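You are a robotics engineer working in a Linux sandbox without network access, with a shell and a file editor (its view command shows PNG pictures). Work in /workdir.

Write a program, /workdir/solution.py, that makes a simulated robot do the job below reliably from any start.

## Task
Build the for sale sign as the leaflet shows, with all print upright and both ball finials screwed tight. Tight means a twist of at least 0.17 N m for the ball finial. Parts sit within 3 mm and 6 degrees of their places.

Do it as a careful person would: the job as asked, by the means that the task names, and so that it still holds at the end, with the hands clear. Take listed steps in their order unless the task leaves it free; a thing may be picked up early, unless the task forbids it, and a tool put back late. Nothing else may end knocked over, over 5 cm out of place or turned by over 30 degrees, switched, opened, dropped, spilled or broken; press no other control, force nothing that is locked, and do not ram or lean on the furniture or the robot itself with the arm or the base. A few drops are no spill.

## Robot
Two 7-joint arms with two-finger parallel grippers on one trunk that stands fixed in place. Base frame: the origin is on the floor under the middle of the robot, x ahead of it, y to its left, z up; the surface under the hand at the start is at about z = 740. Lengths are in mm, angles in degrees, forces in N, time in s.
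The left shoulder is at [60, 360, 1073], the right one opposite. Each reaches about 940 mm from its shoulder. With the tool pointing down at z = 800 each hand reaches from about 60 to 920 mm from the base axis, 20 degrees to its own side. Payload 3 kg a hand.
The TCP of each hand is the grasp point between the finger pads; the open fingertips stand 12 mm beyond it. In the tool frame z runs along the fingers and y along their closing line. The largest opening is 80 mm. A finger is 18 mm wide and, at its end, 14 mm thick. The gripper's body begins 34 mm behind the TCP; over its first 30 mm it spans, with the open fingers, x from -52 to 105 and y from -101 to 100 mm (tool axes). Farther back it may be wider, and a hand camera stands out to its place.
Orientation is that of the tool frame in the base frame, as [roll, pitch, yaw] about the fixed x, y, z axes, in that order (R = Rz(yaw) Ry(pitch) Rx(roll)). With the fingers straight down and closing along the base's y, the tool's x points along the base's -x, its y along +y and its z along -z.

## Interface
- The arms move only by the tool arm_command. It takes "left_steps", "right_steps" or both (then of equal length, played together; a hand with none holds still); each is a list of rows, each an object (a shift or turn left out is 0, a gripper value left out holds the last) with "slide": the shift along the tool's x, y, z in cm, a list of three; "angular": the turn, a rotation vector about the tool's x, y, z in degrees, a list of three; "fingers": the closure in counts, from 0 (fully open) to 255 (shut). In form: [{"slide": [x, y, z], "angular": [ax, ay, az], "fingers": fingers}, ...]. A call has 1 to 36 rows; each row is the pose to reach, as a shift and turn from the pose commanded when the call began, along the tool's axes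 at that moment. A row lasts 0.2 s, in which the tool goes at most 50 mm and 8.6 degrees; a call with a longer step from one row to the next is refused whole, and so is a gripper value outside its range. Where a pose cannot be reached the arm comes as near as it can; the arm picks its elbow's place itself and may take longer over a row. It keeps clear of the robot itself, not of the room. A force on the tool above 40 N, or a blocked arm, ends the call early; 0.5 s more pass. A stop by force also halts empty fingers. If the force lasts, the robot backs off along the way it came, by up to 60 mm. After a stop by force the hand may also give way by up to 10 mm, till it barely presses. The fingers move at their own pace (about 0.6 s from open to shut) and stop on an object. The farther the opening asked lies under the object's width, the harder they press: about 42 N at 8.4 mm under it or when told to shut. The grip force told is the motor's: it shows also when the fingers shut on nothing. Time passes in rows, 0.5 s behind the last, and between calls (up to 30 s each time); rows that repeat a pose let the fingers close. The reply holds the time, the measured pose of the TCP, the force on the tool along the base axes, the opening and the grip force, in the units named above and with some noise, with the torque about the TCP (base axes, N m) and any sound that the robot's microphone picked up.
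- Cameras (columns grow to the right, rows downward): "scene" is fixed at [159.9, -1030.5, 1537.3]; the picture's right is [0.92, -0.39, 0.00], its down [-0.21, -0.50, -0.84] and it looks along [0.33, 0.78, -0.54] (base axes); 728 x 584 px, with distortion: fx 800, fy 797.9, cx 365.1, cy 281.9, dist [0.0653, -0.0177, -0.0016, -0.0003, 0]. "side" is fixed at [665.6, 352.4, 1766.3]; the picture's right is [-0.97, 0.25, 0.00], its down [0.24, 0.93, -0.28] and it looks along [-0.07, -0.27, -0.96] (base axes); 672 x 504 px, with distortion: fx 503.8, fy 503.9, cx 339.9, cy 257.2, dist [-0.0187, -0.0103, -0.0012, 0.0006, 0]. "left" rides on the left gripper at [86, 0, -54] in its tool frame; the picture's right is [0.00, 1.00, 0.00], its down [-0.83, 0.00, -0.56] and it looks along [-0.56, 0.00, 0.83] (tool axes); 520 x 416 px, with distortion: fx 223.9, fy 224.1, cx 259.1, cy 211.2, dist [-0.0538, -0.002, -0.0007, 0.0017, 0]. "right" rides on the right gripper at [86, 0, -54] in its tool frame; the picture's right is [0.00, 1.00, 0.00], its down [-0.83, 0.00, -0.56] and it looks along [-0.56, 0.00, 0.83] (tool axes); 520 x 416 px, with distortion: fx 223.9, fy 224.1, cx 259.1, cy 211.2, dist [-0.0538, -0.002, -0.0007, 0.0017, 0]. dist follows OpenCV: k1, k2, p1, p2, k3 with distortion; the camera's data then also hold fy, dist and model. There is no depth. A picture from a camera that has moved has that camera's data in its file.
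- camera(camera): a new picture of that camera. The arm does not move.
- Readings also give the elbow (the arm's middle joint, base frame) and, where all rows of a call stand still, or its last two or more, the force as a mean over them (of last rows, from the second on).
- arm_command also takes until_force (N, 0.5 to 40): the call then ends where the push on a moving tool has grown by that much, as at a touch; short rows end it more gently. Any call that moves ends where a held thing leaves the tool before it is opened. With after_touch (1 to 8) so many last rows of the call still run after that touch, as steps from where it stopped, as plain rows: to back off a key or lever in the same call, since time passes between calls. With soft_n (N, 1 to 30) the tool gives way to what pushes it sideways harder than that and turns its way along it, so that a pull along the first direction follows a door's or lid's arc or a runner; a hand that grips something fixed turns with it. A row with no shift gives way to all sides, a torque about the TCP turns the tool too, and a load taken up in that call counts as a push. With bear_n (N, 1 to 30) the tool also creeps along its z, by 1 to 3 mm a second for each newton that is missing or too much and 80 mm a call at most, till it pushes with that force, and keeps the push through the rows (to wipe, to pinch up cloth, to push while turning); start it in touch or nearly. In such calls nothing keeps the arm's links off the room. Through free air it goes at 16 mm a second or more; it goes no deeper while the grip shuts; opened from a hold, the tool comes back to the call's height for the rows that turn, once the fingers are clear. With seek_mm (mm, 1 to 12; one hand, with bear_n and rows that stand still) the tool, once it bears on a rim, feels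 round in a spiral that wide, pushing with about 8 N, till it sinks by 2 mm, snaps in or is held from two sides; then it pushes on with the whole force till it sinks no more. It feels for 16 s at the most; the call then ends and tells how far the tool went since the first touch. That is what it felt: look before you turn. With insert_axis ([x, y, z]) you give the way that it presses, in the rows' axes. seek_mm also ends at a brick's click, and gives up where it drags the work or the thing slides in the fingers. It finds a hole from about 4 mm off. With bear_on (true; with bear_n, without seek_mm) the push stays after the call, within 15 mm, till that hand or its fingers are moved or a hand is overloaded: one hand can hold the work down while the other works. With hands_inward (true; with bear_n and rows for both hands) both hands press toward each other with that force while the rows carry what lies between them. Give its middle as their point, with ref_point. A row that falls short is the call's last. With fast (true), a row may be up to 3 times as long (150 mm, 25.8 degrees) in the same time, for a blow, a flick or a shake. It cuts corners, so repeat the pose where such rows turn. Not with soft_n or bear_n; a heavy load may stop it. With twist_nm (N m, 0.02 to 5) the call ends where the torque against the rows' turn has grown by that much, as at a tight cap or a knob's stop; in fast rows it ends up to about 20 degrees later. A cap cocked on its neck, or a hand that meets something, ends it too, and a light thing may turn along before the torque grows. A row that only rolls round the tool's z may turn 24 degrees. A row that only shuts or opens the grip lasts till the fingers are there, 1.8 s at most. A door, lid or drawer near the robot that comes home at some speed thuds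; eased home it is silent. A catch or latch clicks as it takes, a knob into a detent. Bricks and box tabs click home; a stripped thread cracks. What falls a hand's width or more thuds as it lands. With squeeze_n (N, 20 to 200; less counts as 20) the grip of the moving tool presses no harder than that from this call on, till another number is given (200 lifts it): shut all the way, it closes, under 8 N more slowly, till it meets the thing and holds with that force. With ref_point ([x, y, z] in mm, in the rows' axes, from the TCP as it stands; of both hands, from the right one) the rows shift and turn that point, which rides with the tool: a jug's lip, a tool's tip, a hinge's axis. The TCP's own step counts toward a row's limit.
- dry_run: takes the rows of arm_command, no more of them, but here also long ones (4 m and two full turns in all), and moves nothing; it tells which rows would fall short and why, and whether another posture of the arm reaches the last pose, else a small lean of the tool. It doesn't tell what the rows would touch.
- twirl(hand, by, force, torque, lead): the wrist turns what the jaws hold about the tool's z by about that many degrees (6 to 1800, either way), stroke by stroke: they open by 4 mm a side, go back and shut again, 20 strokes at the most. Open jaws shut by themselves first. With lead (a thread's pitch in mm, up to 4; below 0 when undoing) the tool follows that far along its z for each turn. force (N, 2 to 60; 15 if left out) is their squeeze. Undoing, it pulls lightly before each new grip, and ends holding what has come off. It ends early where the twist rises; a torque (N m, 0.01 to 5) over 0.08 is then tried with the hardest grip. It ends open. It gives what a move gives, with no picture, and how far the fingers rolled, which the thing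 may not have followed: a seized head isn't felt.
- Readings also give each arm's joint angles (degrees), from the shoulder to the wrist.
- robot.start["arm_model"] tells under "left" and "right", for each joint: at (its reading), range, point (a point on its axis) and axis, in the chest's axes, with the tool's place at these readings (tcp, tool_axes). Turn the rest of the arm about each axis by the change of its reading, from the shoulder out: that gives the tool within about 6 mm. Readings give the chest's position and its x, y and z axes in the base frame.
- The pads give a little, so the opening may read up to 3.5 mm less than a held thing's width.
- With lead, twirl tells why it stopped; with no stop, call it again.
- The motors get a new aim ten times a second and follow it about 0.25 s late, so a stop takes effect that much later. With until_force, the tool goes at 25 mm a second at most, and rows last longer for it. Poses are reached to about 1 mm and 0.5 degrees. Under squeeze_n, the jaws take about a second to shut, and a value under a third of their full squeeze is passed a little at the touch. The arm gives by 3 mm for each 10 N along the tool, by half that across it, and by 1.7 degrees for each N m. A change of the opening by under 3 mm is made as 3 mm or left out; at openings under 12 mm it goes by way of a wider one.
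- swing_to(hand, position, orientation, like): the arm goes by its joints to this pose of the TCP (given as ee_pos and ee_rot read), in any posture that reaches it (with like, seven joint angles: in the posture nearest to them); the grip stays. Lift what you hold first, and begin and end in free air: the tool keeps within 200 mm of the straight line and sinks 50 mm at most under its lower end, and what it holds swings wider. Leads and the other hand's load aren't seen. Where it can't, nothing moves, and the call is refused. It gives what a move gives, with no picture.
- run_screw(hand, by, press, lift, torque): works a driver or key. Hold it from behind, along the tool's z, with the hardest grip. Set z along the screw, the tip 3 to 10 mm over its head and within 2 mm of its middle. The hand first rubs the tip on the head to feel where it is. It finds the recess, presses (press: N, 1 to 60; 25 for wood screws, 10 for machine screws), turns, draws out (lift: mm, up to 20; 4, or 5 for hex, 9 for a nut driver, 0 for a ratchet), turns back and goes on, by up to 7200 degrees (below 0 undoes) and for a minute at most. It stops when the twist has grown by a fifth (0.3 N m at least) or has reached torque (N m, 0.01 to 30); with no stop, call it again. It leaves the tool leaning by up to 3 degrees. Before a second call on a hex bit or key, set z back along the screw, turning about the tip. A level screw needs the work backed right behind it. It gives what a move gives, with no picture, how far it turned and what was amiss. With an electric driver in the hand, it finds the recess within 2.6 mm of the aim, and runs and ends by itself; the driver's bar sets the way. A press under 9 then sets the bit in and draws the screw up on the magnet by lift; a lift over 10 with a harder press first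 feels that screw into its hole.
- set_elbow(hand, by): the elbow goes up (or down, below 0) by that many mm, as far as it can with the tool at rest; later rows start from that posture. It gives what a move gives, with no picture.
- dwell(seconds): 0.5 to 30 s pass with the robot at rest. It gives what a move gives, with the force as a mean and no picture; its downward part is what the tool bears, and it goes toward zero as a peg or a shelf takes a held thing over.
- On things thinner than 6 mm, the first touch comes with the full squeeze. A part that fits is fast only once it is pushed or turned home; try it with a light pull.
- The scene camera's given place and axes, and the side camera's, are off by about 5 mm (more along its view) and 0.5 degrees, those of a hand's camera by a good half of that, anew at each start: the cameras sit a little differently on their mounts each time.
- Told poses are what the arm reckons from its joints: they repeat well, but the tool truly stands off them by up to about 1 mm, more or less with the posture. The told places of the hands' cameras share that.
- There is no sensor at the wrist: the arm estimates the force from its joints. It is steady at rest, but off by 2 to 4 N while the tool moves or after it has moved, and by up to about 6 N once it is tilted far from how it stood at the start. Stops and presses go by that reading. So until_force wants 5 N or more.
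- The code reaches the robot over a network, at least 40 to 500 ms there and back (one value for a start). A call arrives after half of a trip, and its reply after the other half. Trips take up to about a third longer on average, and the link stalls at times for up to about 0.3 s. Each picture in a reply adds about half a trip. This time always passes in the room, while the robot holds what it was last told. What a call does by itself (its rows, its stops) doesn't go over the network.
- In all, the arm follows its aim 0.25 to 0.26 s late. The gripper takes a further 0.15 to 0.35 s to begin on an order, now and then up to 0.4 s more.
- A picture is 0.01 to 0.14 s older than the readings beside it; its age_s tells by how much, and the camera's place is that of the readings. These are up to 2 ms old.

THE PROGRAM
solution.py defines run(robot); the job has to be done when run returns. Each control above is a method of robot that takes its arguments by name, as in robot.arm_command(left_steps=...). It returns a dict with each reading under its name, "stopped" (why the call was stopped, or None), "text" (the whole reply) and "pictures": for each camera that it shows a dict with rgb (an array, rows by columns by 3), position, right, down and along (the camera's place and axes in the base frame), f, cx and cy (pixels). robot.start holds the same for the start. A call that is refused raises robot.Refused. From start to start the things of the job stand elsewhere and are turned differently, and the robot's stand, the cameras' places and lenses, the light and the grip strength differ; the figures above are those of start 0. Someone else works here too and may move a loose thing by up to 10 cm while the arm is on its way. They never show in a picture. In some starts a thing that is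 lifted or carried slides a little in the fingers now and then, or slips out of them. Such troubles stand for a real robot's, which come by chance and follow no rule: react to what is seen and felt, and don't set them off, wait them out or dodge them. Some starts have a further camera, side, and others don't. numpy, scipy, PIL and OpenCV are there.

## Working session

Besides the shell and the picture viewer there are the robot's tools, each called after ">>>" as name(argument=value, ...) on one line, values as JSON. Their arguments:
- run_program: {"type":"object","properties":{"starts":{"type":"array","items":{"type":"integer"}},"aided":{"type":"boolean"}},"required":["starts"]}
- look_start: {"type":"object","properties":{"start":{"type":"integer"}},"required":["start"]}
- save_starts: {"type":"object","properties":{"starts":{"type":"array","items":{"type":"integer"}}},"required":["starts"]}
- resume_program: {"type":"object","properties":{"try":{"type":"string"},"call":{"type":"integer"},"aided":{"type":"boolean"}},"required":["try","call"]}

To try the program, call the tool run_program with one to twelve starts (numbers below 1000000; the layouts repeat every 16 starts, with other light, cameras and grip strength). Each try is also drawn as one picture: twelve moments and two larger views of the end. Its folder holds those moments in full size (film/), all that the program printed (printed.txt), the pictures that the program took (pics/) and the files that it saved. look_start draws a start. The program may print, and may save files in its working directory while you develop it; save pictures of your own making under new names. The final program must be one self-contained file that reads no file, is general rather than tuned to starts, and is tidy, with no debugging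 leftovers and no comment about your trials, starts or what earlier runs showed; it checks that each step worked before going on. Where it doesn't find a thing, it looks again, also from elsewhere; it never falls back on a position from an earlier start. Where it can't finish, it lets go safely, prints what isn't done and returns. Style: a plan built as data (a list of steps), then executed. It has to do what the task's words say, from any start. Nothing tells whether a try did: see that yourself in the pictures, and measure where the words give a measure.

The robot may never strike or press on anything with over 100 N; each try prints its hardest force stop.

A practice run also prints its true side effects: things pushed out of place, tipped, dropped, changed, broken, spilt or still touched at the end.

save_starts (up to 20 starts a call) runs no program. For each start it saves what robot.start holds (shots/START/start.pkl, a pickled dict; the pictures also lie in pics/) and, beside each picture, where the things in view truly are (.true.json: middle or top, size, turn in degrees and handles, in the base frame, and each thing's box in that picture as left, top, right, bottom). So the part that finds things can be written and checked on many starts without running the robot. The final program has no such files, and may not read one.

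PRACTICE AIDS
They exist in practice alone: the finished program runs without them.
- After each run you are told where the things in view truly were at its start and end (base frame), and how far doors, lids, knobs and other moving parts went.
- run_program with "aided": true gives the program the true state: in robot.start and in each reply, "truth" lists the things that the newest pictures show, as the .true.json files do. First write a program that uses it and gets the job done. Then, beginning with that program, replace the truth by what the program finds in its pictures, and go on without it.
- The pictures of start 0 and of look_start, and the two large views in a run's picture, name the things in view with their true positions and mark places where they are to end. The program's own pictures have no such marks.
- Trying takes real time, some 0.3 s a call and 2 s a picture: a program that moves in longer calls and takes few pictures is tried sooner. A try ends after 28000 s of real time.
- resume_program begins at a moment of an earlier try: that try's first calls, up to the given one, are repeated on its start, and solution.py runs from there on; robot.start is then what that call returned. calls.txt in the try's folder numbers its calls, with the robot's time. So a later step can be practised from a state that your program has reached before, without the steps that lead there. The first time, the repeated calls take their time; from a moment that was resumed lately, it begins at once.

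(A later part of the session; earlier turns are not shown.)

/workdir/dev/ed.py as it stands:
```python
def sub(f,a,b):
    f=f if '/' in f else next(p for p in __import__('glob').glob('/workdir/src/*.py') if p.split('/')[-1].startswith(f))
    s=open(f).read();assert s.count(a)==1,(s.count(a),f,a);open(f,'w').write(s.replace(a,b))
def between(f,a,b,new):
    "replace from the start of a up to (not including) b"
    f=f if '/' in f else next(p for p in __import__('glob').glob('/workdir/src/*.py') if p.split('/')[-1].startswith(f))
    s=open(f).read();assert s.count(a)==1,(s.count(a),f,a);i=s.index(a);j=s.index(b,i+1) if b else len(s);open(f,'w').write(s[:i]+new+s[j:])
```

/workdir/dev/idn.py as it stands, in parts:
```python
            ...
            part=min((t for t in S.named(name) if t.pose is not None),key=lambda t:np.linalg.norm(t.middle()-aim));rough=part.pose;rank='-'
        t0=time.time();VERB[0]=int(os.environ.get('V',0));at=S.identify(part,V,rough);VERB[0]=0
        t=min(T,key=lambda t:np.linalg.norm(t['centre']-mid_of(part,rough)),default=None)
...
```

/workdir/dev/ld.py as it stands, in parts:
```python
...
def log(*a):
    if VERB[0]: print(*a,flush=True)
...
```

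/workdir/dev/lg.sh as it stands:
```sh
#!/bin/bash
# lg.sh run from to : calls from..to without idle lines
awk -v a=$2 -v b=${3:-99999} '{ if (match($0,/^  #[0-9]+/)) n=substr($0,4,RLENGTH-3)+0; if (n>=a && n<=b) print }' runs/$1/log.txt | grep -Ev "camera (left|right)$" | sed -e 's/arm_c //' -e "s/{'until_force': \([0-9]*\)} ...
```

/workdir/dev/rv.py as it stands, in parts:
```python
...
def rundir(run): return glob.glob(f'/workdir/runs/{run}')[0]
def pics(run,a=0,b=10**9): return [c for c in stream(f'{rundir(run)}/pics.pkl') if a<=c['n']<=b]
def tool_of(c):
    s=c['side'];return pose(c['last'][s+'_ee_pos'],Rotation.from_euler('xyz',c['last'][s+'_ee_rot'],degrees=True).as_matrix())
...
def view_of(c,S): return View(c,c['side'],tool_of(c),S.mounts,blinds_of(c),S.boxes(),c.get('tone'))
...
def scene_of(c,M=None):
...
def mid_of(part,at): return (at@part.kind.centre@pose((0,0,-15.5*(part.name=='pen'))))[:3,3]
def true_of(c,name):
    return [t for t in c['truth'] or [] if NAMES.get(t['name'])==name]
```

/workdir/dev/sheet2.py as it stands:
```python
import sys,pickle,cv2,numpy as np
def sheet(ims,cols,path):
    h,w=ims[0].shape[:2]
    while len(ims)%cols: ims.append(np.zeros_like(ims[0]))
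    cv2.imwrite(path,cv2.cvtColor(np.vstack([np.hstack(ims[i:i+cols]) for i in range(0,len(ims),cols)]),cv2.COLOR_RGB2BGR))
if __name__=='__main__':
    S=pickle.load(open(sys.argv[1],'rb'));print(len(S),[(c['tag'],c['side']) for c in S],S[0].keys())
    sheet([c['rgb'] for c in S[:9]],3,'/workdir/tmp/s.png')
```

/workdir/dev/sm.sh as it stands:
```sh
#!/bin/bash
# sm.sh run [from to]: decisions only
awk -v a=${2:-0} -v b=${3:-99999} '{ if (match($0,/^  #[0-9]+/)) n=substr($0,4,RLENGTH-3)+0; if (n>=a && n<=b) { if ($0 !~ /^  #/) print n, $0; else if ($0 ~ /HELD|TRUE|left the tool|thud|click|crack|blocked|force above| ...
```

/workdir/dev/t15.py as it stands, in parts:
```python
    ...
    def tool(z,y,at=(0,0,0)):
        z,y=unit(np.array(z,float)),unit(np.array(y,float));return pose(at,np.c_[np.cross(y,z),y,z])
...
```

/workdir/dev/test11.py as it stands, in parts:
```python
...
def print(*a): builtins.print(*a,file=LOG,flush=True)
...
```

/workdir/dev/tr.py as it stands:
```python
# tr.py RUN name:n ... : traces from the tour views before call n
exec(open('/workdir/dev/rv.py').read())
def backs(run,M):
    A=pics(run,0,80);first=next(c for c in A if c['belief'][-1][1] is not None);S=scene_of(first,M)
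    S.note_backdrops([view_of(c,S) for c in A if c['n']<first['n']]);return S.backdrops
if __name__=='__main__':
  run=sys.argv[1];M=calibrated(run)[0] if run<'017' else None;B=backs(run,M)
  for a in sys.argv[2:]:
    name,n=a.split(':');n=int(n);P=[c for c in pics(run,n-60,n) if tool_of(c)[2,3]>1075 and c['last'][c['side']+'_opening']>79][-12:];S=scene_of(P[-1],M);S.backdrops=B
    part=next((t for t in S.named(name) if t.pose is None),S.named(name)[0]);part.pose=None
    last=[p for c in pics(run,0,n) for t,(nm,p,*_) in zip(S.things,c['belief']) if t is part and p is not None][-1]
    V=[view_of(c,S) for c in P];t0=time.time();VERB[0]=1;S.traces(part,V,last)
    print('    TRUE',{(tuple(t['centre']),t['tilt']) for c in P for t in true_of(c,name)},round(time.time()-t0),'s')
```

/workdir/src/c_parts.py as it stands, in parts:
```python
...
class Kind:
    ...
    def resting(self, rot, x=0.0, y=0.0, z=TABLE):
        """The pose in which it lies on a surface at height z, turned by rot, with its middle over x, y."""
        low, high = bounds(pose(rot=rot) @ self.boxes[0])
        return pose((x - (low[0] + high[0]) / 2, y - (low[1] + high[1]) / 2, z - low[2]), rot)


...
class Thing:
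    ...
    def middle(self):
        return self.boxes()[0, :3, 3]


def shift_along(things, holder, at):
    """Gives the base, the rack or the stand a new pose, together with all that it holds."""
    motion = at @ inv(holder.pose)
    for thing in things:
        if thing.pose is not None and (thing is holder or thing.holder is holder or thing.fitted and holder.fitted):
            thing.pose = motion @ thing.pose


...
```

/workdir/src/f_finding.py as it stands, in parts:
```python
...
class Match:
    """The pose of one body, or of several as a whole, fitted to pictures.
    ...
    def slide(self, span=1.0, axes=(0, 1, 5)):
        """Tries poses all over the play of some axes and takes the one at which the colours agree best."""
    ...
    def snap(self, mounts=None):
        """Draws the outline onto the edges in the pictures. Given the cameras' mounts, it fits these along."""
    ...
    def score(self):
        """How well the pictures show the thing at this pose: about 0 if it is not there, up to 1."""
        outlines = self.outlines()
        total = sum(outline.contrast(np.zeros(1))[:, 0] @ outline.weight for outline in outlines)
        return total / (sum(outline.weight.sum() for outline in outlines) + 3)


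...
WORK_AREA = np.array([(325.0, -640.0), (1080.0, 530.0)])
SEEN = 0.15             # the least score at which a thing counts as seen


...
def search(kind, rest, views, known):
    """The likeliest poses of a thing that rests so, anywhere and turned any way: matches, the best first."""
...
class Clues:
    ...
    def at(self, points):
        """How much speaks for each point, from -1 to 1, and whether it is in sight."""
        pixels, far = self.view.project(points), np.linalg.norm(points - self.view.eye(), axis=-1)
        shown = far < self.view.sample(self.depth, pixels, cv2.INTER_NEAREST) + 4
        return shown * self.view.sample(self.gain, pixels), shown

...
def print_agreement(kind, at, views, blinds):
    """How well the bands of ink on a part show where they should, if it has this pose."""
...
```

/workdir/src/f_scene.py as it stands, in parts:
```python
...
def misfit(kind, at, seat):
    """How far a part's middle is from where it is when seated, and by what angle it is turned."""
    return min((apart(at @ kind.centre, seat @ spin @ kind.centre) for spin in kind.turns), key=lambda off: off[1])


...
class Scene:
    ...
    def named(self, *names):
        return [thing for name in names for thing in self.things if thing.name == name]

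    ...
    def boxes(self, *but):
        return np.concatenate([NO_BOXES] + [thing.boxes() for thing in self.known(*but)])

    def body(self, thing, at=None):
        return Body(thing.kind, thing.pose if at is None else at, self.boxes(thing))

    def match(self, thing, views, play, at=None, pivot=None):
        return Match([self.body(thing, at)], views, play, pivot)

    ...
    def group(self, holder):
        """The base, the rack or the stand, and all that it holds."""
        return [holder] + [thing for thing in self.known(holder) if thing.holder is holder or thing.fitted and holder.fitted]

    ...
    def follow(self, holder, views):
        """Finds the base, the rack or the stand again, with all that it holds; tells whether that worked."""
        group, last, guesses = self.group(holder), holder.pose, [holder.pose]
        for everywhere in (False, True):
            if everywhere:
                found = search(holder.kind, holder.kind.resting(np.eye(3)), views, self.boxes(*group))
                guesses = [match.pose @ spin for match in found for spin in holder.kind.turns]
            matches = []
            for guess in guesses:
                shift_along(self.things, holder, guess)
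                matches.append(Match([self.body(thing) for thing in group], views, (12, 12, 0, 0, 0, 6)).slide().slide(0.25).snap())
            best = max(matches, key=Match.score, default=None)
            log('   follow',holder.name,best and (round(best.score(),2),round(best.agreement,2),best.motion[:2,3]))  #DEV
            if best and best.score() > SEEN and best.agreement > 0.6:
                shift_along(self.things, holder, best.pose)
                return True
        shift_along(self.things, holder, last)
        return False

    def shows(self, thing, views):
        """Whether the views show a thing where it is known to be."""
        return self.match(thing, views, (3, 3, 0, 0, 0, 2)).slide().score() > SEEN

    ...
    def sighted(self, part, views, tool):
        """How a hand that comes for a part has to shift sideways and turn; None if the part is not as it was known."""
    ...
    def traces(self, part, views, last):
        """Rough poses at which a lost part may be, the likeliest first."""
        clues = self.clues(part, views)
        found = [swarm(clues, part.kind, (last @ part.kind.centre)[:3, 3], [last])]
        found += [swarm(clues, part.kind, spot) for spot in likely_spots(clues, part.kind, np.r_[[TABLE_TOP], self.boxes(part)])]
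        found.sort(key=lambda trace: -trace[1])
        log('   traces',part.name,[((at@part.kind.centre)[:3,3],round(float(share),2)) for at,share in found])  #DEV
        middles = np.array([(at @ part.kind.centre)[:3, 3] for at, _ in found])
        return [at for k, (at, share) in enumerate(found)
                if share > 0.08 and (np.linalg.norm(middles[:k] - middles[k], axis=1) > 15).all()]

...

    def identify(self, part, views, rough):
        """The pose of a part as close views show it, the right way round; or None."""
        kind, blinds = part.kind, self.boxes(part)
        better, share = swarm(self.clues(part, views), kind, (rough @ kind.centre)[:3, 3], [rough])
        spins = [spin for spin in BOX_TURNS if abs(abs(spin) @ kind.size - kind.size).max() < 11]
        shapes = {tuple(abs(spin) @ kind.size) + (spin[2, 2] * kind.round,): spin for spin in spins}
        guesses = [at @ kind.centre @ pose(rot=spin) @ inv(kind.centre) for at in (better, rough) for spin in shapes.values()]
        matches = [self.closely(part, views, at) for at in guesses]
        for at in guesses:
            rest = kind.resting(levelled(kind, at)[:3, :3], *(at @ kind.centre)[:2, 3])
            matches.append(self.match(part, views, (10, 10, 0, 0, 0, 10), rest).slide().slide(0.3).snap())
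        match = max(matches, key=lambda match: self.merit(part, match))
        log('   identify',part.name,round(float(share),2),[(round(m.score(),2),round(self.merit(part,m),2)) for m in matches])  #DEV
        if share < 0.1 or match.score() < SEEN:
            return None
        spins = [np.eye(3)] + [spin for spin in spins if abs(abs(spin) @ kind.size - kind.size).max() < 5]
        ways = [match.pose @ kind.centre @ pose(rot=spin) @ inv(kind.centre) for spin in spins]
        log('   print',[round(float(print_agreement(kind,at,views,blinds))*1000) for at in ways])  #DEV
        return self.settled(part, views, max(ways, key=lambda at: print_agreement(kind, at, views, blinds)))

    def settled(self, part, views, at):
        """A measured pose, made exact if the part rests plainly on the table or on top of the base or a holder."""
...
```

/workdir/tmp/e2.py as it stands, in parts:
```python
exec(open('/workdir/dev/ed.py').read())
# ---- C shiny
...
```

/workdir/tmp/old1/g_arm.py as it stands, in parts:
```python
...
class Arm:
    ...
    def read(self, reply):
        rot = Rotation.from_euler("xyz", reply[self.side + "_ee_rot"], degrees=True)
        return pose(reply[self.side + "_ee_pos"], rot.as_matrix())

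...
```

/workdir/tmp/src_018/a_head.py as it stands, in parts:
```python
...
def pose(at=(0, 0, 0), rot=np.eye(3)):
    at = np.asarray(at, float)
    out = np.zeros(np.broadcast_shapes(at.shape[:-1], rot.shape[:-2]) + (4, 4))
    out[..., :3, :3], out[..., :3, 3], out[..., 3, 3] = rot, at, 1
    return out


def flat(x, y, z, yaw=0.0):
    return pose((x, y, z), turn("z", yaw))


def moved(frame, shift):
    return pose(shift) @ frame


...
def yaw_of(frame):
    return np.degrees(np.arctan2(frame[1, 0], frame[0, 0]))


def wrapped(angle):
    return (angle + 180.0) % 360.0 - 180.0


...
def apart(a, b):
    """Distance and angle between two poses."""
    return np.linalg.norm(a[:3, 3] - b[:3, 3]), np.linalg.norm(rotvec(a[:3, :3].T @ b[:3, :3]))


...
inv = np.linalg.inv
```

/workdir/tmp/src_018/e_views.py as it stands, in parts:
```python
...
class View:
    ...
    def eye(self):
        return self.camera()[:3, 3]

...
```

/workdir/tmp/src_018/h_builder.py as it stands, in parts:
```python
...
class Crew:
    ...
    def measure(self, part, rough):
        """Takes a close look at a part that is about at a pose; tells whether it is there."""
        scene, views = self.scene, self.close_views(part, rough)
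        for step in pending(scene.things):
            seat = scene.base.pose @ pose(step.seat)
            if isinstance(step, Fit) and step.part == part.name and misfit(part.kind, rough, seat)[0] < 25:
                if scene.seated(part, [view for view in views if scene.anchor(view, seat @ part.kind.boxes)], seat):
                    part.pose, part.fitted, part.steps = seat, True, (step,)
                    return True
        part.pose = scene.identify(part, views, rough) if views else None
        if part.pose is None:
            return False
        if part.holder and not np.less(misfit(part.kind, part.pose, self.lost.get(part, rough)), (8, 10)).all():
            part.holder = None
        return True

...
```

View /workdir/tmp/s.png

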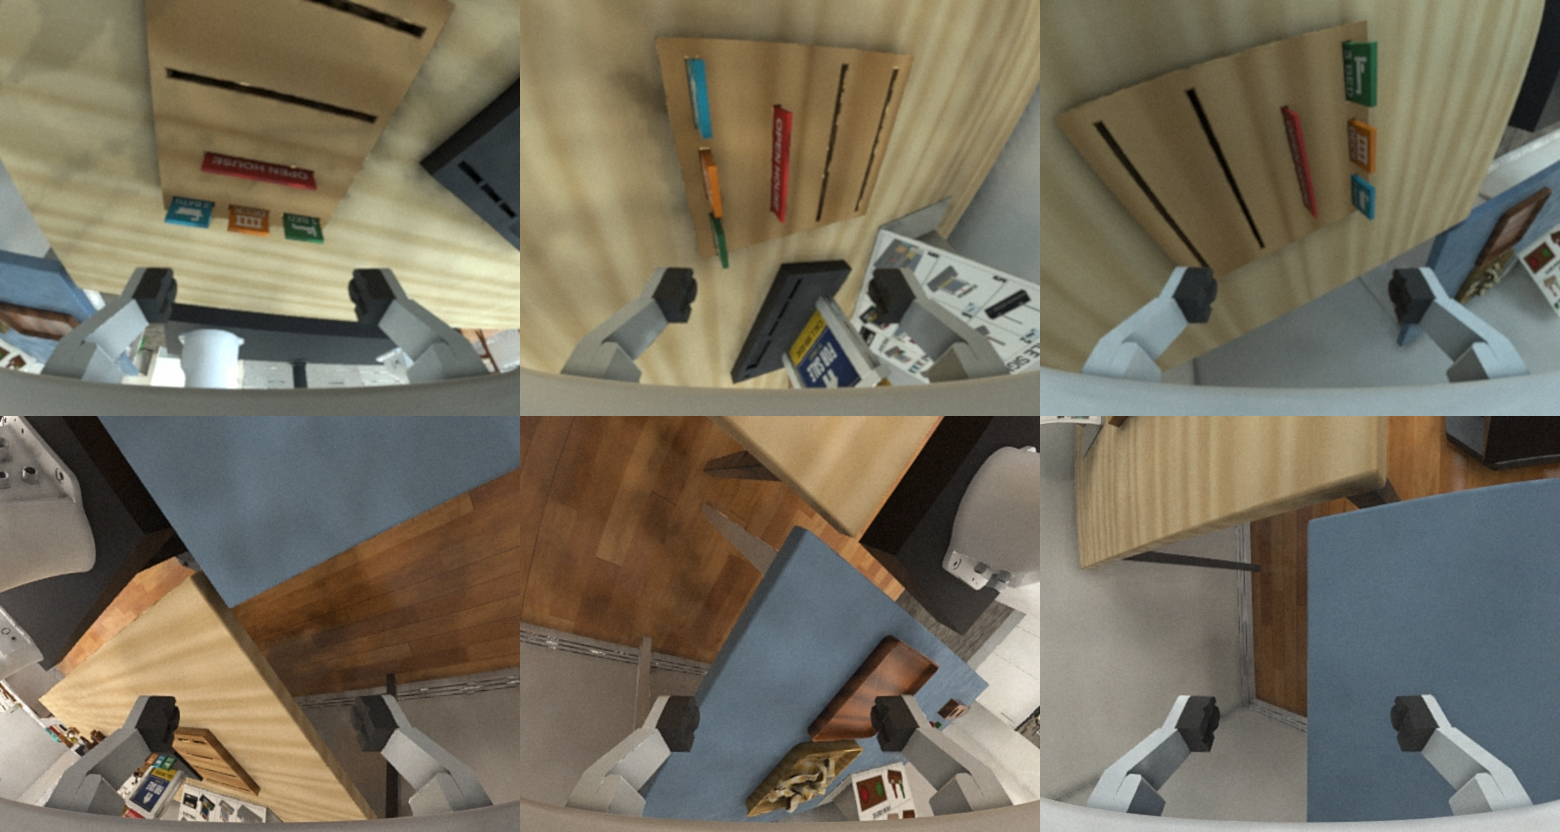

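```bash
cd /workdir && sed -i 's/A=pics(run,0,80);first/A=pics(run,0,140);first/' dev/tr.py && (V=1 python3 dev/idn.py 017_start64 017_start66 017_start67 017_start68 018_start78 > tmp/a.txt 2>&1 &  V=1 python3 dev/idn.py 017_start69 017_start70 017_start71 018_start75 018_start72 > tmp/b.txt 2>&1; wait); cat > tmp/fm.py <<'EOF'
import re,sys
s=p=''
for l in sys.stdin:
    l=l.replace('np.float64','').replace('array','').rstrip()
    if l.startswith('   identify'):
        v=eval(l[l.index('['):]);b=max(v,key=lambda x:x[1]);s=f'sh{l.split("[")[0].split()[-1]} s{b[0]} m{b[1]}';p=''
    elif l.startswith('   print'): p=l[9:].replace(' ','')[:28]
    else: print(re.sub(r' +',' ',re.sub(r'rough \[.*?\]|views|\d+s$|start','',l)).replace('.0,',','),s,p)
EOF
cat tmp/a.txt tmp/b.txt | python3 tmp/fm.py | cut -c1-170
```

```text
64 92 holder 3 rank - true ([399, 0, 757.0], 0, -135.0) -> (([1.8, 0.2, 0. ]), 0, -135)  sh0.85 s0.74 m0.59 [62,0,0,62,62]
64 331 panel 3 rank 0 true ([783, 332, 792.0], 7, -91.0) -> (([-0.1, 1.7, -0.6]), 7, -91)  sh0.68 s0.78 m0.7 [3,20,20,3,3]
64 434 rail 3 rank 0 true ([486, 94, 747.0], 180, -66.0) -> (([0.9, 0.3, 0. ]), 180, -67)  sh0.89 s0.55 m0.53 [-10,0,0,-10,-10]
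64 447 strip 3 rank 1 true ([677, -1, 780.0], 0, -89.0) -> (([ 9.9, -20.1, -24. ]), 180, 91)  sh0.54 s0.33 m0.3 [0,0,0,0,0]
64 487 strip 3 rank 0 true ([677, -1, 780.0], 0, -89.0) -> (([3.1, 6.7, 1.4]), 9, 91)  sh0.61 s0.9 m0.79 [0,0,0,0,0]
64 527 strip 3 rank 0 true ([677, -1, 780.0], 0, -89.0) -> (([-1.3, -7. , 1. ]), 169, -89)  sh0.51 s0.71 m0.64 [-3,-8,-8,-3,-3]
64 567 strip 3 rank 1 true ([677, -1, 780.0], 0, -89.0) -> (([ 0.6, -4.7, -5.4]), 4, -89)  sh0.48 s0.76 m0.69 [-7,-6,-6,-7,-7]
64 607 strip 3 rank 0 true ([677, -1, 780.0], 0, -89.0) -> (([ 2.3, 13.1, 5.2]), 144, -89)  sh0.54 s0.76 m0.67 [-5,1,1,-5,-5]
64 647 strip 3 rank 0 true ([677, -1, 780.0], 0, -89.0) -> (([ 4. , 10.6, 3.1]), 151, -89)  sh0.62 s0.82 m0.65 [-5,1,1,-5,-5]
64 687 strip 3 rank 0 true ([677, -1, 780.0], 0, -89.0) -> (([-0.5, -4.2, 0. ]), 180, -90)  sh0.51 s0.58 m0.52 [-4,-6,-6,-4,-4]
64 728 strip 3 rank 1 true ([677, -1, 780.0], 0, -89.0) -> (([ 1.2, 11.6, 0. ]), 0, -89)  sh0.46 s0.54 m0.54 [-3,3,3,-3,-3]
64 768 strip 3 rank 0 true ([677, -1, 780.0], 0, -89.0) -> (([ 3.2, 13.9, 0. ]), 0, 91)  sh0.61 s0.85 m0.68 [-1,-1,-1,-1,-1]
66 93 pack 3 rank - true ([430, 150, 765.0], 0, 0.0) -> (([ 0.8, -0.6, 0.5]), 0, -180)  sh0.75 s0.74 m0.74 [17,-14,-14,17,17]
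66 374 finial 3 rank 0 true ([603, -352, 752.0], 92, 3.0) -> (([ 0.5, -0.5, 0. ]), 90, 100)  sh0.5 s0.83 m0.73 [0,0,0,0,0,0,0,0,0]
66 386 strip 3 rank 0 true ([662, -79, 780.0], 0, -91.0) -> None  sh0.19 s0.0 m0.0 
66 398 strip 3 rank 1 true ([662, -79, 780.0], 0, -91.0) -> (([ 0.2, -10.9, 3.7]), 161, 89)  sh0.68 s0.63 m0.51 [-5,-1,-1,-5,-5]
66 433 strip 3 rank 0 true ([662, -79, 780.0], 0, -91.0) -> (([-2.3, 3.3, 0. ]), 180, -90)  sh0.56 s0.93 m0.81 [-3,-3,-3,-3,-3]
66 474 strip 3 rank 1 true ([662, -79, 780.0], 0, -91.0) -> (([ 2.4, -6.8, 0. ]), 180, -91)  sh0.72 s0.9 m0.7 [-2,-4,-4,-2,-2]
66 515 strip 3 rank 0 true ([662, -79, 780.0], 0, -91.0) -> (([ 1.8, -7.4, -2.2]), 11, 90)  sh0.77 s0.83 m0.71 [-5,-1,-1,-5,-5]
66 556 strip 3 rank 1 true ([662, -79, 780.0], 0, -91.0) -> (([ 1.9, 9.2, -4.3]), 7, -91)  sh0.73 s0.77 m0.59 [-3,-3,-3,-3,-3]
66 596 strip 3 rank 0 true ([662, -79, 780.0], 0, -91.0) -> (([ 3.6, 12.6, 4.1]), 152, 89)  sh0.57 s0.84 m0.74 [-2,-10,-10,-2,-2]
66 636 strip 3 rank 0 true ([662, -79, 780.0], 0, -91.0) -> (([-3.5, -6.1, -0.7]), 170, -91)  sh0.51 s0.81 m0.61 [-3,-6,-6,-3,-3]
66 677 strip 3 rank 1 true ([662, -79, 780.0], 0, -91.0) -> (([ 2.6, 9.2, -2.6]), 9, -91)  sh0.73 s0.75 m0.57 [-4,-1,-1,-4,-4]
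66 718 strip 3 rank 0 true ([662, -79, 780.0], 0, -91.0) -> (([-2.7, 10.4, 0. ]), 0, 89)  sh0.31 s0.43 m0.37 [-4,0,0,-4,-4]
66 758 strip 3 rank 1 true ([662, -79, 780.0], 0, -91.0) -> (([ 2.7, 11.2, -2.4]), 8, -91)  sh0.77 s0.84 m0.68 [-3,2,2,-3,-3]
67 651 strip 3 rank 1 true ([476, -50, 780.0], 0, -61.0) -> (([-0. , -6.1, -1.2]), 172, -62)  sh0.61 s0.62 m0.53 [-3,-11,-11,-3,-3]
67 699 panel 3 rank 0 true ([475, -49, 842.0], 0, -61.0) -> (([ 1.7, -9. , 12.5]), 0, 118)  sh0.52 s0.55 m0.49 [24,-6,-6,24,24]
68 755 strip 3 rank 0 true ([566, -50, 780.0], 0, 23.0) -> (([ -8. , -0.3, -24. ]), 180, -156)  sh0.28 s0.32 m0.32 [0,0,0,0,0]
68 783 pack no traces sh0.28 s0.32 m0.32 [0,0,0,0,0]
68 824 strip 3 rank 1 true ([566, -50, 780.0], 0, 23.0) -> (([-6.4, -0.3, 1.4]), 171, 23)  sh0.6 s0.94 m0.73 [-6,-3,-3,-6,-6]
68 865 strip 3 rank 1 true ([566, -50, 780.0], 0, 23.0) -> (([-8.1, 1.2, 1.2]), 164, 23)  sh0.57 s0.84 m0.72 [-9,-1,-1,-9,-9]
68 906 strip 3 rank 0 true ([566, -50, 780.0], 0, 23.0) -> (([-3.8, -3. , -0. ]), 0, -157)  sh0.69 s0.94 m0.81 [0,-4,-4,0,0]
68 947 strip 3 rank 0 true ([566, -50, 780.0], 0, 23.0) -> (([-3.5, -1.8, 2.3]), 4, 24)  sh0.51 s0.88 m0.79 [-3,2,2,-3,-3]
68 959 strip 3 rank 1 true ([566, -50, 780.0], 0, 23.0) -> (([12.8, 2.4, 1.8]), 169, 23)  sh0.67 s0.92 m0.8 [-5,-2,-2,-5,-5]
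68 1000 strip 3 rank 1 true ([566, -50, 780.0], 0, 23.0) -> (([-6.6, -0.2, 1.4]), 171, 23)  sh0.59 s0.96 m0.82 [-4,-6,-6,-4,-4]
68 1041 strip 3 rank 1 true ([566, -50, 780.0], 0, 23.0) -> (([6.8, 7.5, 1.3]), 164, -157)  sh0.58 s0.88 m0.79 [0,-8,-8,0,0]
68 1082 strip 3 rank 1 true ([566, -50, 780.0], 0, 23.0) -> (([6.5, 7.6, 0.8]), 163, -157)  sh0.57 s0.7 m0.59 [-9,2,2,-9,-9]
68 1123 strip 3 rank 1 true ([566, -50, 780.0], 0, 23.0) -> (([-8. , 0.9, 0.8]), 164, 23)  sh0.58 s0.79 m0.69 [0,-9,-9,0,0]
78 92 finial 3 rank - true ([518, 0, 752.0], 92, 149.0) -> (([0.1, 0.6, 0. ]), 90, 46)  sh0.5 s0.81 m0.75 [0,0,0,0,0,0,0,0,0]
78 404 finial 3 rank 0 true ([502, -376, 752.0], 92, 132.0) -> (([ 0.6, -0.3, 0. ]), 90, -134)  sh0.44 s0.83 m0.73 [0,0,0,0,0,0,0,0,0]
78 865 pen 3 rank 0 true ([639, -259, 804.0], 1, -78.0) -> (([ 0.3, -0.6, 0.5]), 1, -178)  sh0.91 s0.9 m0.92 [0,0,0,0,0,0,0,0,0]
78 974 pen 3 rank 1 true ([637, -260, 804.0], 178, 142.0) -> None  sh-0.05 s0.2 m0.24 
78 987 pen 3 rank 0 true ([637, -260, 804.0], 178, 142.0) -> (([ -0.2, -0.1, -10.1]), 177, 39)  sh0.62 s0.9 m0.89 [0,0,0,0,0,0,0,0,0]
69 410 finial 3 rank - true ([548, -1, 752.0], 92, -121.0) -> (([-0. , 0.6, 0. ]), 90, -45)  sh0.42 s0.79 m0.68 [0,0,0,0,0,0,0,0,0]
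69 700 strip 3 rank 0 true ([701, -90, 780.0], 0, -98.0) -> (([ 2.6, 14.8, -2.4]), 8, -98)  sh0.61 s0.65 m0.57 [-9,-3,-3,-9,-9]
69 743 teal tile no traces sh0.61 s0.65 m0.57 [-9,-3,-3,-9,-9]
69 784 strip 3 rank 0 true ([701, -90, 780.0], 0, -98.0) -> (([ 1.4, -7.8, -1.4]), 166, 82)  sh0.6 s0.75 m0.67 [-10,-5,-5,-10,-10]
69 825 strip 3 rank 1 true ([701, -90, 780.0], 0, -98.0) -> (([ -1.7, -10. , -7.2]), 170, 80)  sh0.63 s0.66 m0.49 [1,-7,-7,1,1]
69 866 strip 3 rank 0 true ([701, -90, 780.0], 0, -98.0) -> (([ 3.9, 8. , -0.5]), 168, 82)  sh0.59 s0.69 m0.53 [-2,-9,-9,-2,-2]
69 907 strip 3 rank 0 true ([701, -90, 780.0], 0, -98.0) -> (([ 1.8, -6.7, -0.7]), 171, 83)  sh0.69 s0.85 m0.58 [-3,-3,-3,-3,-3]
69 948 strip 3 rank 0 true ([701, -90, 780.0], 0, -98.0) -> (([2. , 0.7, 0. ]), 180, -98)  sh0.54 s0.97 m0.87 [-2,-6,-6,-2,-2]
69 988 strip 3 rank 0 true ([701, -90, 780.0], 0, -98.0) -> (([ 3. , 9.7, -2.8]), 12, -97)  sh0.7 s0.74 m0.65 [-10,-2,-2,-10,-10]
69 1029 strip 3 rank 0 true ([701, -90, 780.0], 0, -98.0) -> (([4.4, 7.5, 0. ]), 180, 83)  sh0.5 s0.86 m0.75 [-1,-8,-8,-1,-1]
69 1069 strip 3 rank 0 true ([701, -90, 780.0], 0, -98.0) -> (([ 2.4, 10.1, -0.2]), 10, 84)  sh0.69 s0.69 m0.6 [-7,-5,-5,-7,-7]
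70 641 strip 3 rank 0 true ([654, 55, 780.0], 0, -114.0) -> (([-4.2, -6.5, 1.3]), 170, -114)  sh0.61 s0.82 m0.7 [-7,-4,-4,-7,-7]
70 682 strip 3 rank 0 true ([654, 55, 780.0], 0, -114.0) -> (([6.8, 9.5, 2. ]), 11, 66)  sh0.66 s0.9 m0.7 [-5,-3,-3,-5,-5]
70 723 strip 3 rank 0 true ([654, 55, 780.0], 0, -114.0) -> (([ 0.3, -7.7, 0. ]), 180, -114)  sh0.65 s0.85 m0.77 [-6,-3,-3,-6,-6]
70 764 strip 3 rank 0 true ([654, 55, 780.0], 0, -114.0) -> (([8.1, 7.5, 0. ]), 180, 66)  sh0.71 s0.86 m0.76 [-6,-2,-2,-6,-6]
70 804 strip 3 rank 0 true ([654, 55, 780.0], 0, -114.0) -> (([8. , 9.1, 1.1]), 168, -114)  sh0.64 s0.86 m0.76 [-6,-2,-2,-6,-6]
70 845 strip 3 rank 0 true ([654, 55, 780.0], 0, -114.0) -> (([-1.2, -5.2, 0.1]), 7, -112)  sh0.64 s0.89 m0.74 [-5,-11,-11,-5,-5]
70 857 strip 3 rank 0 true ([654, 55, 780.0], 0, -114.0) -> (([-2.2, -2.7, 0. ]), 180, 66)  sh0.61 s0.88 m0.78 [-5,-4,-4,-5,-5]
70 898 strip 3 rank 0 true ([654, 55, 780.0], 0, -114.0) -> (([ 1.1, -4.5, -0. ]), 0, 67)  sh0.65 s0.88 m0.75 [-4,-5,-5,-4,-4]
70 939 strip 3 rank 0 true ([654, 55, 780.0], 0, -114.0) -> (([11.6, 17.9, -0.7]), 166, -112)  sh0.45 s0.68 m0.51 [-1,-5,-5,-1,-1]
70 980 strip 3 rank 0 true ([654, 55, 780.0], 0, -114.0) -> (([-2.4, -2.7, 0. ]), 180, 66)  sh0.61 s0.85 m0.76 [-4,-6,-6,-4,-4]
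71 112 finial 3 rank - true ([929, -321, 752.0], 92, 81.0) -> (([0.9, 1.1, 0. ]), 90, -158)  sh0.57 s0.79 m0.73 [0,0,0,0,0,0,0,0,0]
71 151 finial 3 rank - true ([549, 123, 752.0], 92, 126.0) -> (([-1.2, 0.4, 0. ]), 90, -137)  sh0.56 s0.83 m0.71 [0,0,0,0,0,0,0,0,0]
71 661 strip 3 rank 0 true ([695, -118, 780.0], 0, -89.0) -> (([-0.9, 9.7, 2.2]), 2, -89)  sh0.6 s0.66 m0.66 [3,-3,-3,3,3]
71 689 orange tile no traces sh0.6 s0.66 m0.66 [3,-3,-3,3,3]
71 730 strip 3 rank 0 true ([695, -118, 780.0], 0, -89.0) -> (([-2.3, 10.7, 4. ]), 0, -89)  sh0.29 s0.52 m0.46 [0,-4,-4,0,0]
71 766 strip 3 rank 0 true ([695, -118, 780.0], 0, -89.0) -> (([ 0.3, 10.5, 1.3]), 8, 91)  sh0.72 s0.67 m0.6 [-2,-1,-1,-2,-2]
71 807 strip 3 rank 0 true ([695, -118, 780.0], 0, -89.0) -> (([-1.7, 10. , 2.4]), 2, 91)  sh0.62 s0.83 m0.82 [-4,1,1,-4,-4]
71 848 strip 3 rank 0 true ([695, -118, 780.0], 0, -89.0) -> (([-1.7, 10. , 4. ]), 0, 91)  sh0.62 s0.65 m0.65 [-4,2,2,-4,-4]
71 889 strip 3 rank 0 true ([695, -118, 780.0], 0, -89.0) -> (([-3. , 11.6, 1.8]), 6, 91)  sh0.3 s0.52 m0.47 [-4,-1,-1,-4,-4]
71 902 strip 3 rank 0 true ([695, -118, 780.0], 0, -89.0) -> (([ 3.9, 12.2, 7. ]), 58, -89)  sh0.45 s0.83 m0.74 [-3,1,1,-3,-3]
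71 943 strip 3 rank 0 true ([695, -118, 780.0], 0, -89.0) -> (([-3.4, 5.5, 2.4]), 8, 91)  sh0.35 s0.82 m0.73 [0,-4,-4,0,0]
71 983 strip 3 rank 0 true ([695, -118, 780.0], 0, -89.0) -> (([1.3, 9.7, 0. ]), 180, 92)  sh0.52 s0.92 m0.82 [-1,-6,-6,-1,-1]
71 1023 strip 3 rank 1 true ([695, -118, 780.0], 0, -89.0) -> (([1.1, 6.2, 0. ]), 0, 92)  sh0.68 s0.91 m0.77 [-3,-2,-2,-3,-3]
71 1064 strip 3 rank 0 true ([695, -118, 780.0], 0, -89.0) -> (([ 0.5, -7.5, 0. ]), 0, -90)  sh0.68 s0.86 m0.86 [-6,0,0,-6,-6]
75 164 pack 3 rank - true ([400, 0, 765.0], 0, 45.0) -> (([1.3, 0.4, 0.5]), 0, 45)  sh0.9 s0.87 m0.86 [17,-11,-11,17,17]
75 701 holder 3 rank 1 true ([630, -498, 757.0], 0, -73.0) -> None  sh-0.02 s0.28 m0.25 
75 714 holder 3 rank 0 true ([630, -498, 757.0], 0, -73.0) -> (([ 0.3, -0.6, 0. ]), 0, -72)  sh0.88 s0.64 m0.58 [0,53,53,0,0]
75 890 pen 3 rank 0 true ([565, -260, 804.0], 0, -147.0) -> (([0.5, 0.5, 0.8]), 0, 82)  sh0.83 s0.87 m0.97 [0,0,0,0,0,0,0,0,0]
72 193 strip 3 rank 0 true ([720, 388, 762.0], 0, -87.0) -> (([2.4, 0.2, 0.9]), 8, -87)  sh0.43 s0.86 m0.74 [8,-5,-5,8,8]
72 205 teal tile 3 rank 0 true ([598, 443, 769.0], 0, -87.0) -> (([-0.4, -2.3, 1.4]), 1, 92)  sh0.5 s0.53 m0.48 [3,-4,-4,3,3,-3,5,-3,5]
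72 506 plate 3 rank 0 true ([663, 385, 765.0], 0, -87.0) -> (([-3.8, -0.5, 0. ]), 168, 93)  sh0.57 s0.87 m0.71 [-1,5,5,-1,-1]
72 625 orange tile 3 rank 0 true ([534, 387, 743.0], 90, -76.0) -> (([0.1, 0.3, 0. ]), 90, 104)  sh0.97 s0.88 m0.87 [-1,52,52,-1,-1,14,17,14,17]
72 637 green tile 3 rank 0 true ([555, 312, 743.0], 90, -86.0) -> (([0.1, 0.5, 0. ]), 90, 95)  sh0.98 s0.89 m0.85 [0,71,71,0,0,31,24,31,24]
```

```bash
cd /workdir && cat > tmp/e3.py <<'EOF'
exec(open('/workdir/dev/ed.py').read())
sub('f_s','''    def identify(self, part, views, rough):
        """The pose of a part as close views show it, the right way round; or None."""''','''    def identify(self, part, views, rough, last):
        """The pose of a part as close views show it; or None. Unless its print tells otherwise, it is the way up that it last was."""''')
sub('f_s','if share < 0.1 or match.score() < SEEN:','if share < 0.1 or match.score() < CLEARLY_SEEN:')
sub('f_s','''        return self.settled(part, views, max(ways, key=lambda at: print_agreement(kind, at, views, blinds)))
''','''        found = max(ways, key=lambda at: print_agreement(kind, at, views, blinds) + 0.01 * (at[:3, 2] @ last[:3, 2] > 0.85))
        return self.settled(part, views, found)
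''')
sub('f_s','''        spins = [np.eye(3)] + [spin for spin in spins if abs(abs(spin) @ kind.size - kind.size).max() < 5]
''','''        spins = [np.eye(3)] + [spin for spin in spins if abs(abs(spin) @ kind.size - kind.size).max() < 5 and kind.ink]
''')
sub('f_f','''SEEN = 0.15             # the least score at which a thing counts as seen
''','''SEEN = 0.15             # the least score at which a thing counts as seen where it is expected
CLEARLY_SEEN = 0.36     # and elsewhere
''')
sub('h_','''        part.pose = scene.identify(part, views, rough) if views else None
''','''        last = self.lost.get(part, rough)
        part.pose = scene.identify(part, views, rough, last) if views else None
''')
sub('h_','misfit(part.kind, part.pose, self.lost.get(part, rough))','misfit(part.kind, part.pose, last)')
between('f_s','''        group, last, guesses = self.group(holder)''','''    def shows(self''','''        group, last, matches = self.group(holder), holder.pose, []
        elsewhere = search(holder.kind, holder.kind.resting(np.eye(3)), views, self.boxes(*group))
        for guess in [last] + [match.pose @ spin for match in elsewhere for spin in holder.kind.turns]:
            shift_along(self.things, holder, guess)
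            matches.append(Match([self.body(thing) for thing in group], views, (12, 12, 0, 0, 0, 6)).slide().slide(0.25).snap())
        best = max(matches, key=lambda match: match.score() + 0.1 * (match is matches[0]))
        log('   follow',holder.name,[round(float(m.score()),2) for m in matches],round(best.agreement,2),(best.pose-last)[:2,3],round(wrapped(yaw_of(best.pose)-yaw_of(last))))  #DEV
        found = best.score() > SEEN and best.agreement > 0.6
        shift_along(self.things, holder, best.pose if found else last)
        return found

''')
sub('f_s','''        found.sort(key=lambda trace: -trace[1])
''','''        found.sort(key=lambda trace: -trace[1] / (1 + apart(trace[0], last)[0] / 800))
''')
sub('/workdir/dev/idn.py','S.identify(part,V,rough)','S.identify(part,V,rough,last if tr else rough)')
EOF
python3 tmp/e3.py
cat > dev/sg.py <<'EOF'
# sg.py RUN... : replays sighted
exec(open('/workdir/dev/rv.py').read())
import re
for run in sys.argv[1:]:
    n=0;jobs=[]
    for l in open(rundir(run)+'/log.txt'):
        m=re.match(r'  #(\d+)',l)
        if m: n=int(m[1])
        if l.startswith('TAKE'): name=re.match(r'TAKE ([a-z ]+) (left|right)',l)[1]
        if l.startswith('   sighted'): jobs.append((n,name))
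    A=pics(run)
    for n,name in jobs:
        P=[c for c in A if c['n']<=n][-2:];S=scene_of(P[-1]);V=[view_of(c,S) for c in P];tool=tool_of(P[-1])
        part=min((t for t in S.named(name) if t.pose is not None and not t.fitted),key=lambda t:np.linalg.norm(t.middle()-tool[:3,3]))
        T=true_of(P[-1],name);d=min((np.linalg.norm(t['centre']-mid_of(part,part.pose)) for t in T),default=-1)
        out=[];log=lambda *a: out.extend(a[1:]);r=S.sighted(part,V,tool)
        print(run[-2:],n,name,'off',round(d),'OK' if r is not None else 'NO',*out,flush=True)
EOF
python3 - <<'EOF'
exec(open('/workdir/dev/ed.py').read())
between('f_s','''        others = [part.pose] + [pivot''','''    def in_hand''','''        here = self.match(part, views[-1:], (1, 1, 0, 0, 0, 0), near.pose).snap().score()
        others = [pivot @ flat(0, 0, 0, 180) @ inv(pivot) @ part.pose] * (part.name == "finial")
        others += [moved(part.pose, shift * part.pose[:3, 0]) for shift in np.arange(-3, 4) * 28 if abs(shift) < 0.6 * part.kind.size[0]]
        rival = max(self.match(part, views[-1:], (14, 14, 0, 0, 0, 2 * twist), at, pivot).slide().snap().score() for at in others)
        log('   sighted',(inv(pivot)@near.motion@pivot)[:2,3],round(yaw_of(near.motion),1),'s',round(near.score(),2),round(here,2),'rival',round(rival,2))  #DEV
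        return near.motion if here > max(2 * SEEN, 0.7 * rival) else None

''')
EOF
(python3 dev/sg.py 018_start72 018_start73 018_start74 018_start75 017_start64 017_start65 017_start66 017_start67 > tmp/a.txt 2>&1 &  python3 dev/sg.py 018_start76 018_start77 018_start78 017_start68 017_start69 017_start70 017_start71 > tmp/b.txt 2>&1; wait); cat tmp/a.txt tmp/b.txt | awk '{h=$(NF-2);r=$NF; for(i=1;i<=NF;i++) if($i=="off") o=$(i+1); if (o>4 || o<0 || h<0.45 || h<0.85*r) print; else c++} END{print c" plain"}' | cut -c1-120
```

```text
72 135 strip off 56 OK [ 0.  -0.2] 0.3 s 0.66 0.66 rival 0.83
72 460 plate off 59 NO [-0.   2.8] 0.1 s 0.35 0.37 rival 0.87
72 573 orange tile off 74 NO [ 0. -1.] -4.9 s 0.11 0.1 rival 0.35
72 703 teal tile off 5 OK [ 0.  -5.1] 0.9 s 0.81 0.8 rival 0.74
74 506 finial off 96 NO [ 0.  -0.4] 0.5 s 0.23 0.0 rival 0.0
75 649 holder off 45 NO [ 0.  -1.3] 0.3 s 0.3 0.1 rival 0.29
66 315 finial off 98 NO [0.  0.1] 0.3 s 0.22 0.0 rival 0.0
76 816 holder off 1 OK [ 0.  -3.3] -1.1 s 0.38 0.35 rival 0.48
76 871 holder off 5 OK [0.  0.7] -0.1 s 0.73 0.69 rival 0.69
77 603 holder off 73 NO [0.  2.5] -0.8 s 0.26 0.01 rival 0.08
77 995 pen off 5 OK [-0.  -0.2] 0.0 s 0.56 0.63 rival 0.64
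78 363 finial off 59 NO [ 0.  -0.4] -0.8 s 0.24 0.0 rival 0.0
193 plain
```

```bash
cd /workdir && python3 - <<'EOF'
exec(open('/workdir/dev/ed.py').read())
between('f_s','''        rival = max(self.match(part, views[-1:]''','''    def in_hand''','''        rivals = [self.match(part, views[-1:], (14, 14, 0, 0, 0, 2 * twist), at, pivot).slide().snap() for at in others]
        bar = max(rival.score() * (0.87 if apart(rival.pose, near.pose)[0] > 8 else 0.7) for rival in rivals)
        log('   sighted',(inv(pivot)@near.motion@pivot)[:2,3],round(yaw_of(near.motion),1),'s',round(near.score(),2),round(here,2),'bar',round(bar,2))  #DEV
        return near.motion if here > max(2 * SEEN, bar) else None

''')
EOF
X="anchor|lookout" W=170 dev/sm.sh 018_start72 815 875 | cut -c1-170; dev/lg.sh 018_start72 866 872 | cut -c1-200
```

```text
817 REFUSED swing_to it found no way there; nothing moved
818 REFUSED swing_to it found no way there; nothing moved
818 REFUSED swing_to it found no way there; nothing moved
818 REFUSED swing_to it found no way there; nothing moved
818 REFUSED swing_to it found no way there; nothing moved
819 REFUSED swing_to it found no way there; nothing moved
 #822 camera right HELD holder tool[0.5 -0.4 1.1] dz -1.1 dtilt 0 dyaw -0.3
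 #823 camera left HELD holder tool[-0.3 0.5 1.2] dz -1.1 dtilt 0 dyaw -0.3
823 gauge [-1.2 -0.3 2.4] [-0.2 1.6 0.2] s 0.74 0.6 0.54
 #825 camera right HELD holder tool[0.1 -0.2 -1.2] dz 1.2 dtilt 2 dyaw 0.6
 #826 camera left HELD holder tool[0.9 -0.1 -0.9] dz 1.2 dtilt 2 dyaw 0.6
826 gauge [0.3 -0. -0.3] [0. -0.1 0. ] s 0.74 0.62 0.53
 #829 camera right HELD holder tool[-0.3 0.3 -1. ] dz 0.9 dtilt 2 dyaw 0.6
 #830 camera left HELD holder tool[0.2 -0.3 -1. ] dz 0.9 dtilt 2 dyaw 0.6
830 gauge [2. -1.7 -4.8] [0.1 75. -0. ] s 0.46 0.96 0.57
830 HITCH the holder has slid between the fingers
830 MOVE ('table', 33, 39, None)
 #841 camera right HELD holder tool[42.7 14.7 42.9] dz -34.8 dtilt 78 dyaw 1.0
 #842 camera left HELD holder tool[-18.1 2.4 59.6] dz -34.8 dtilt 78 dyaw 1.0
842 gauge [-4. 1.8 -2.3] [0.1 -78.8 0.2] s 0.6 0.5 0.39
842 HITCH the holder has slid between the fingers
842 MOVE ('seat', 1, 40, None)
849 REFUSED swing_to it found no way there; nothing moved
850 REFUSED swing_to it found no way there; nothing moved
850 REFUSED swing_to it found no way there; nothing moved
 #853 camera right HELD holder tool[-0.1 -0.5 -0.9] dz 0.8 dtilt 1 dyaw 0.5
 #854 camera left HELD holder tool[0.9 -0.3 -0.4] dz 0.8 dtilt 1 dyaw 0.5
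854 gauge [-1.3 -0.2 0.4] [0. 2.6 -0.2] s 0.75 0.71 0.65
 #856 camera right HELD holder tool[0.3 -0.7 0.2] dz -0.1 dtilt 2 dyaw 0.4
 #857 camera left HELD holder tool[0.5 0.1 0.6] dz -0.1 dtilt 2 dyaw 0.4
857 gauge [0.5 0. 0.6] [-0. -0.5 -0. ] s 0.77 0.68 0.64
 #862 camera right HELD holder tool[-0.6 -0.2 -0.4] dz 0.3 dtilt 1 dyaw -0.1
 #863 camera left HELD holder tool[0.2 -0.7 -0.2] dz 0.3 dtilt 1 dyaw -0.1
863 gauge [-0.2 -0. 0.3] [-0.1 0.3 -0.2] s 0.77 0.79 0.69
863 poke [0. 0.] 0.0 foot [0.4 -0.2 -5.4] -5.2
864 sink left -0.8 height 0.0
869 seated holder [-0.3 -0.1 -0.2] 0.3 s 0.79 0.75 near 0.7 0.7
870 REFUSED swing_to it found no way there; nothing moved
872 TAKE pack right 18 w 15.0 [46.5 0. 50. ] z [-0.6 0. -0.8] tilt 38
 #866 2402s l n2 [650, -35, 833.8] F [1, 0, -0.1] o 38.1 u20 
 anchor left [-0.3 -0.1 -1.3] s 0.87 0.93 0.84
 anchor right [-0.2 0.7 -0.2] s 0.73 0.91 0.73
 anchor left [ 0. -0. -1.3] s 0.89 0.93 0.86
 #869 2406s r n3 [694, 7, 1100.1] F [1, 3, -1.4] o 80.0 
 seated holder [-0.3 -0.1 -0.2] 0.3 s 0.79 0.75 near 0.7 0.7
 #870 2410s l n8 [640, -33, 1047.2] F [-1, 0, -0.1] o 38.1 @8: the force on the tool passed its limit at 46 N (the readings are from after the stop) (hand on the other arm); the commanded pose is now 
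 REFUSED swing_to it found no way there; nothing moved
 #871 2415s swing l n0 [587, 525, 1100.2] F [-2, -0, 0.7] o 38.1 
 #872 2417s swing l n0 [329, 600, 1099.8] F [1, -0, 0.9] o 38.1 
TAKE pack right 18 w 15.0 [46.5 0. 50. ] z [-0.6 0. -0.8] tilt 38
```

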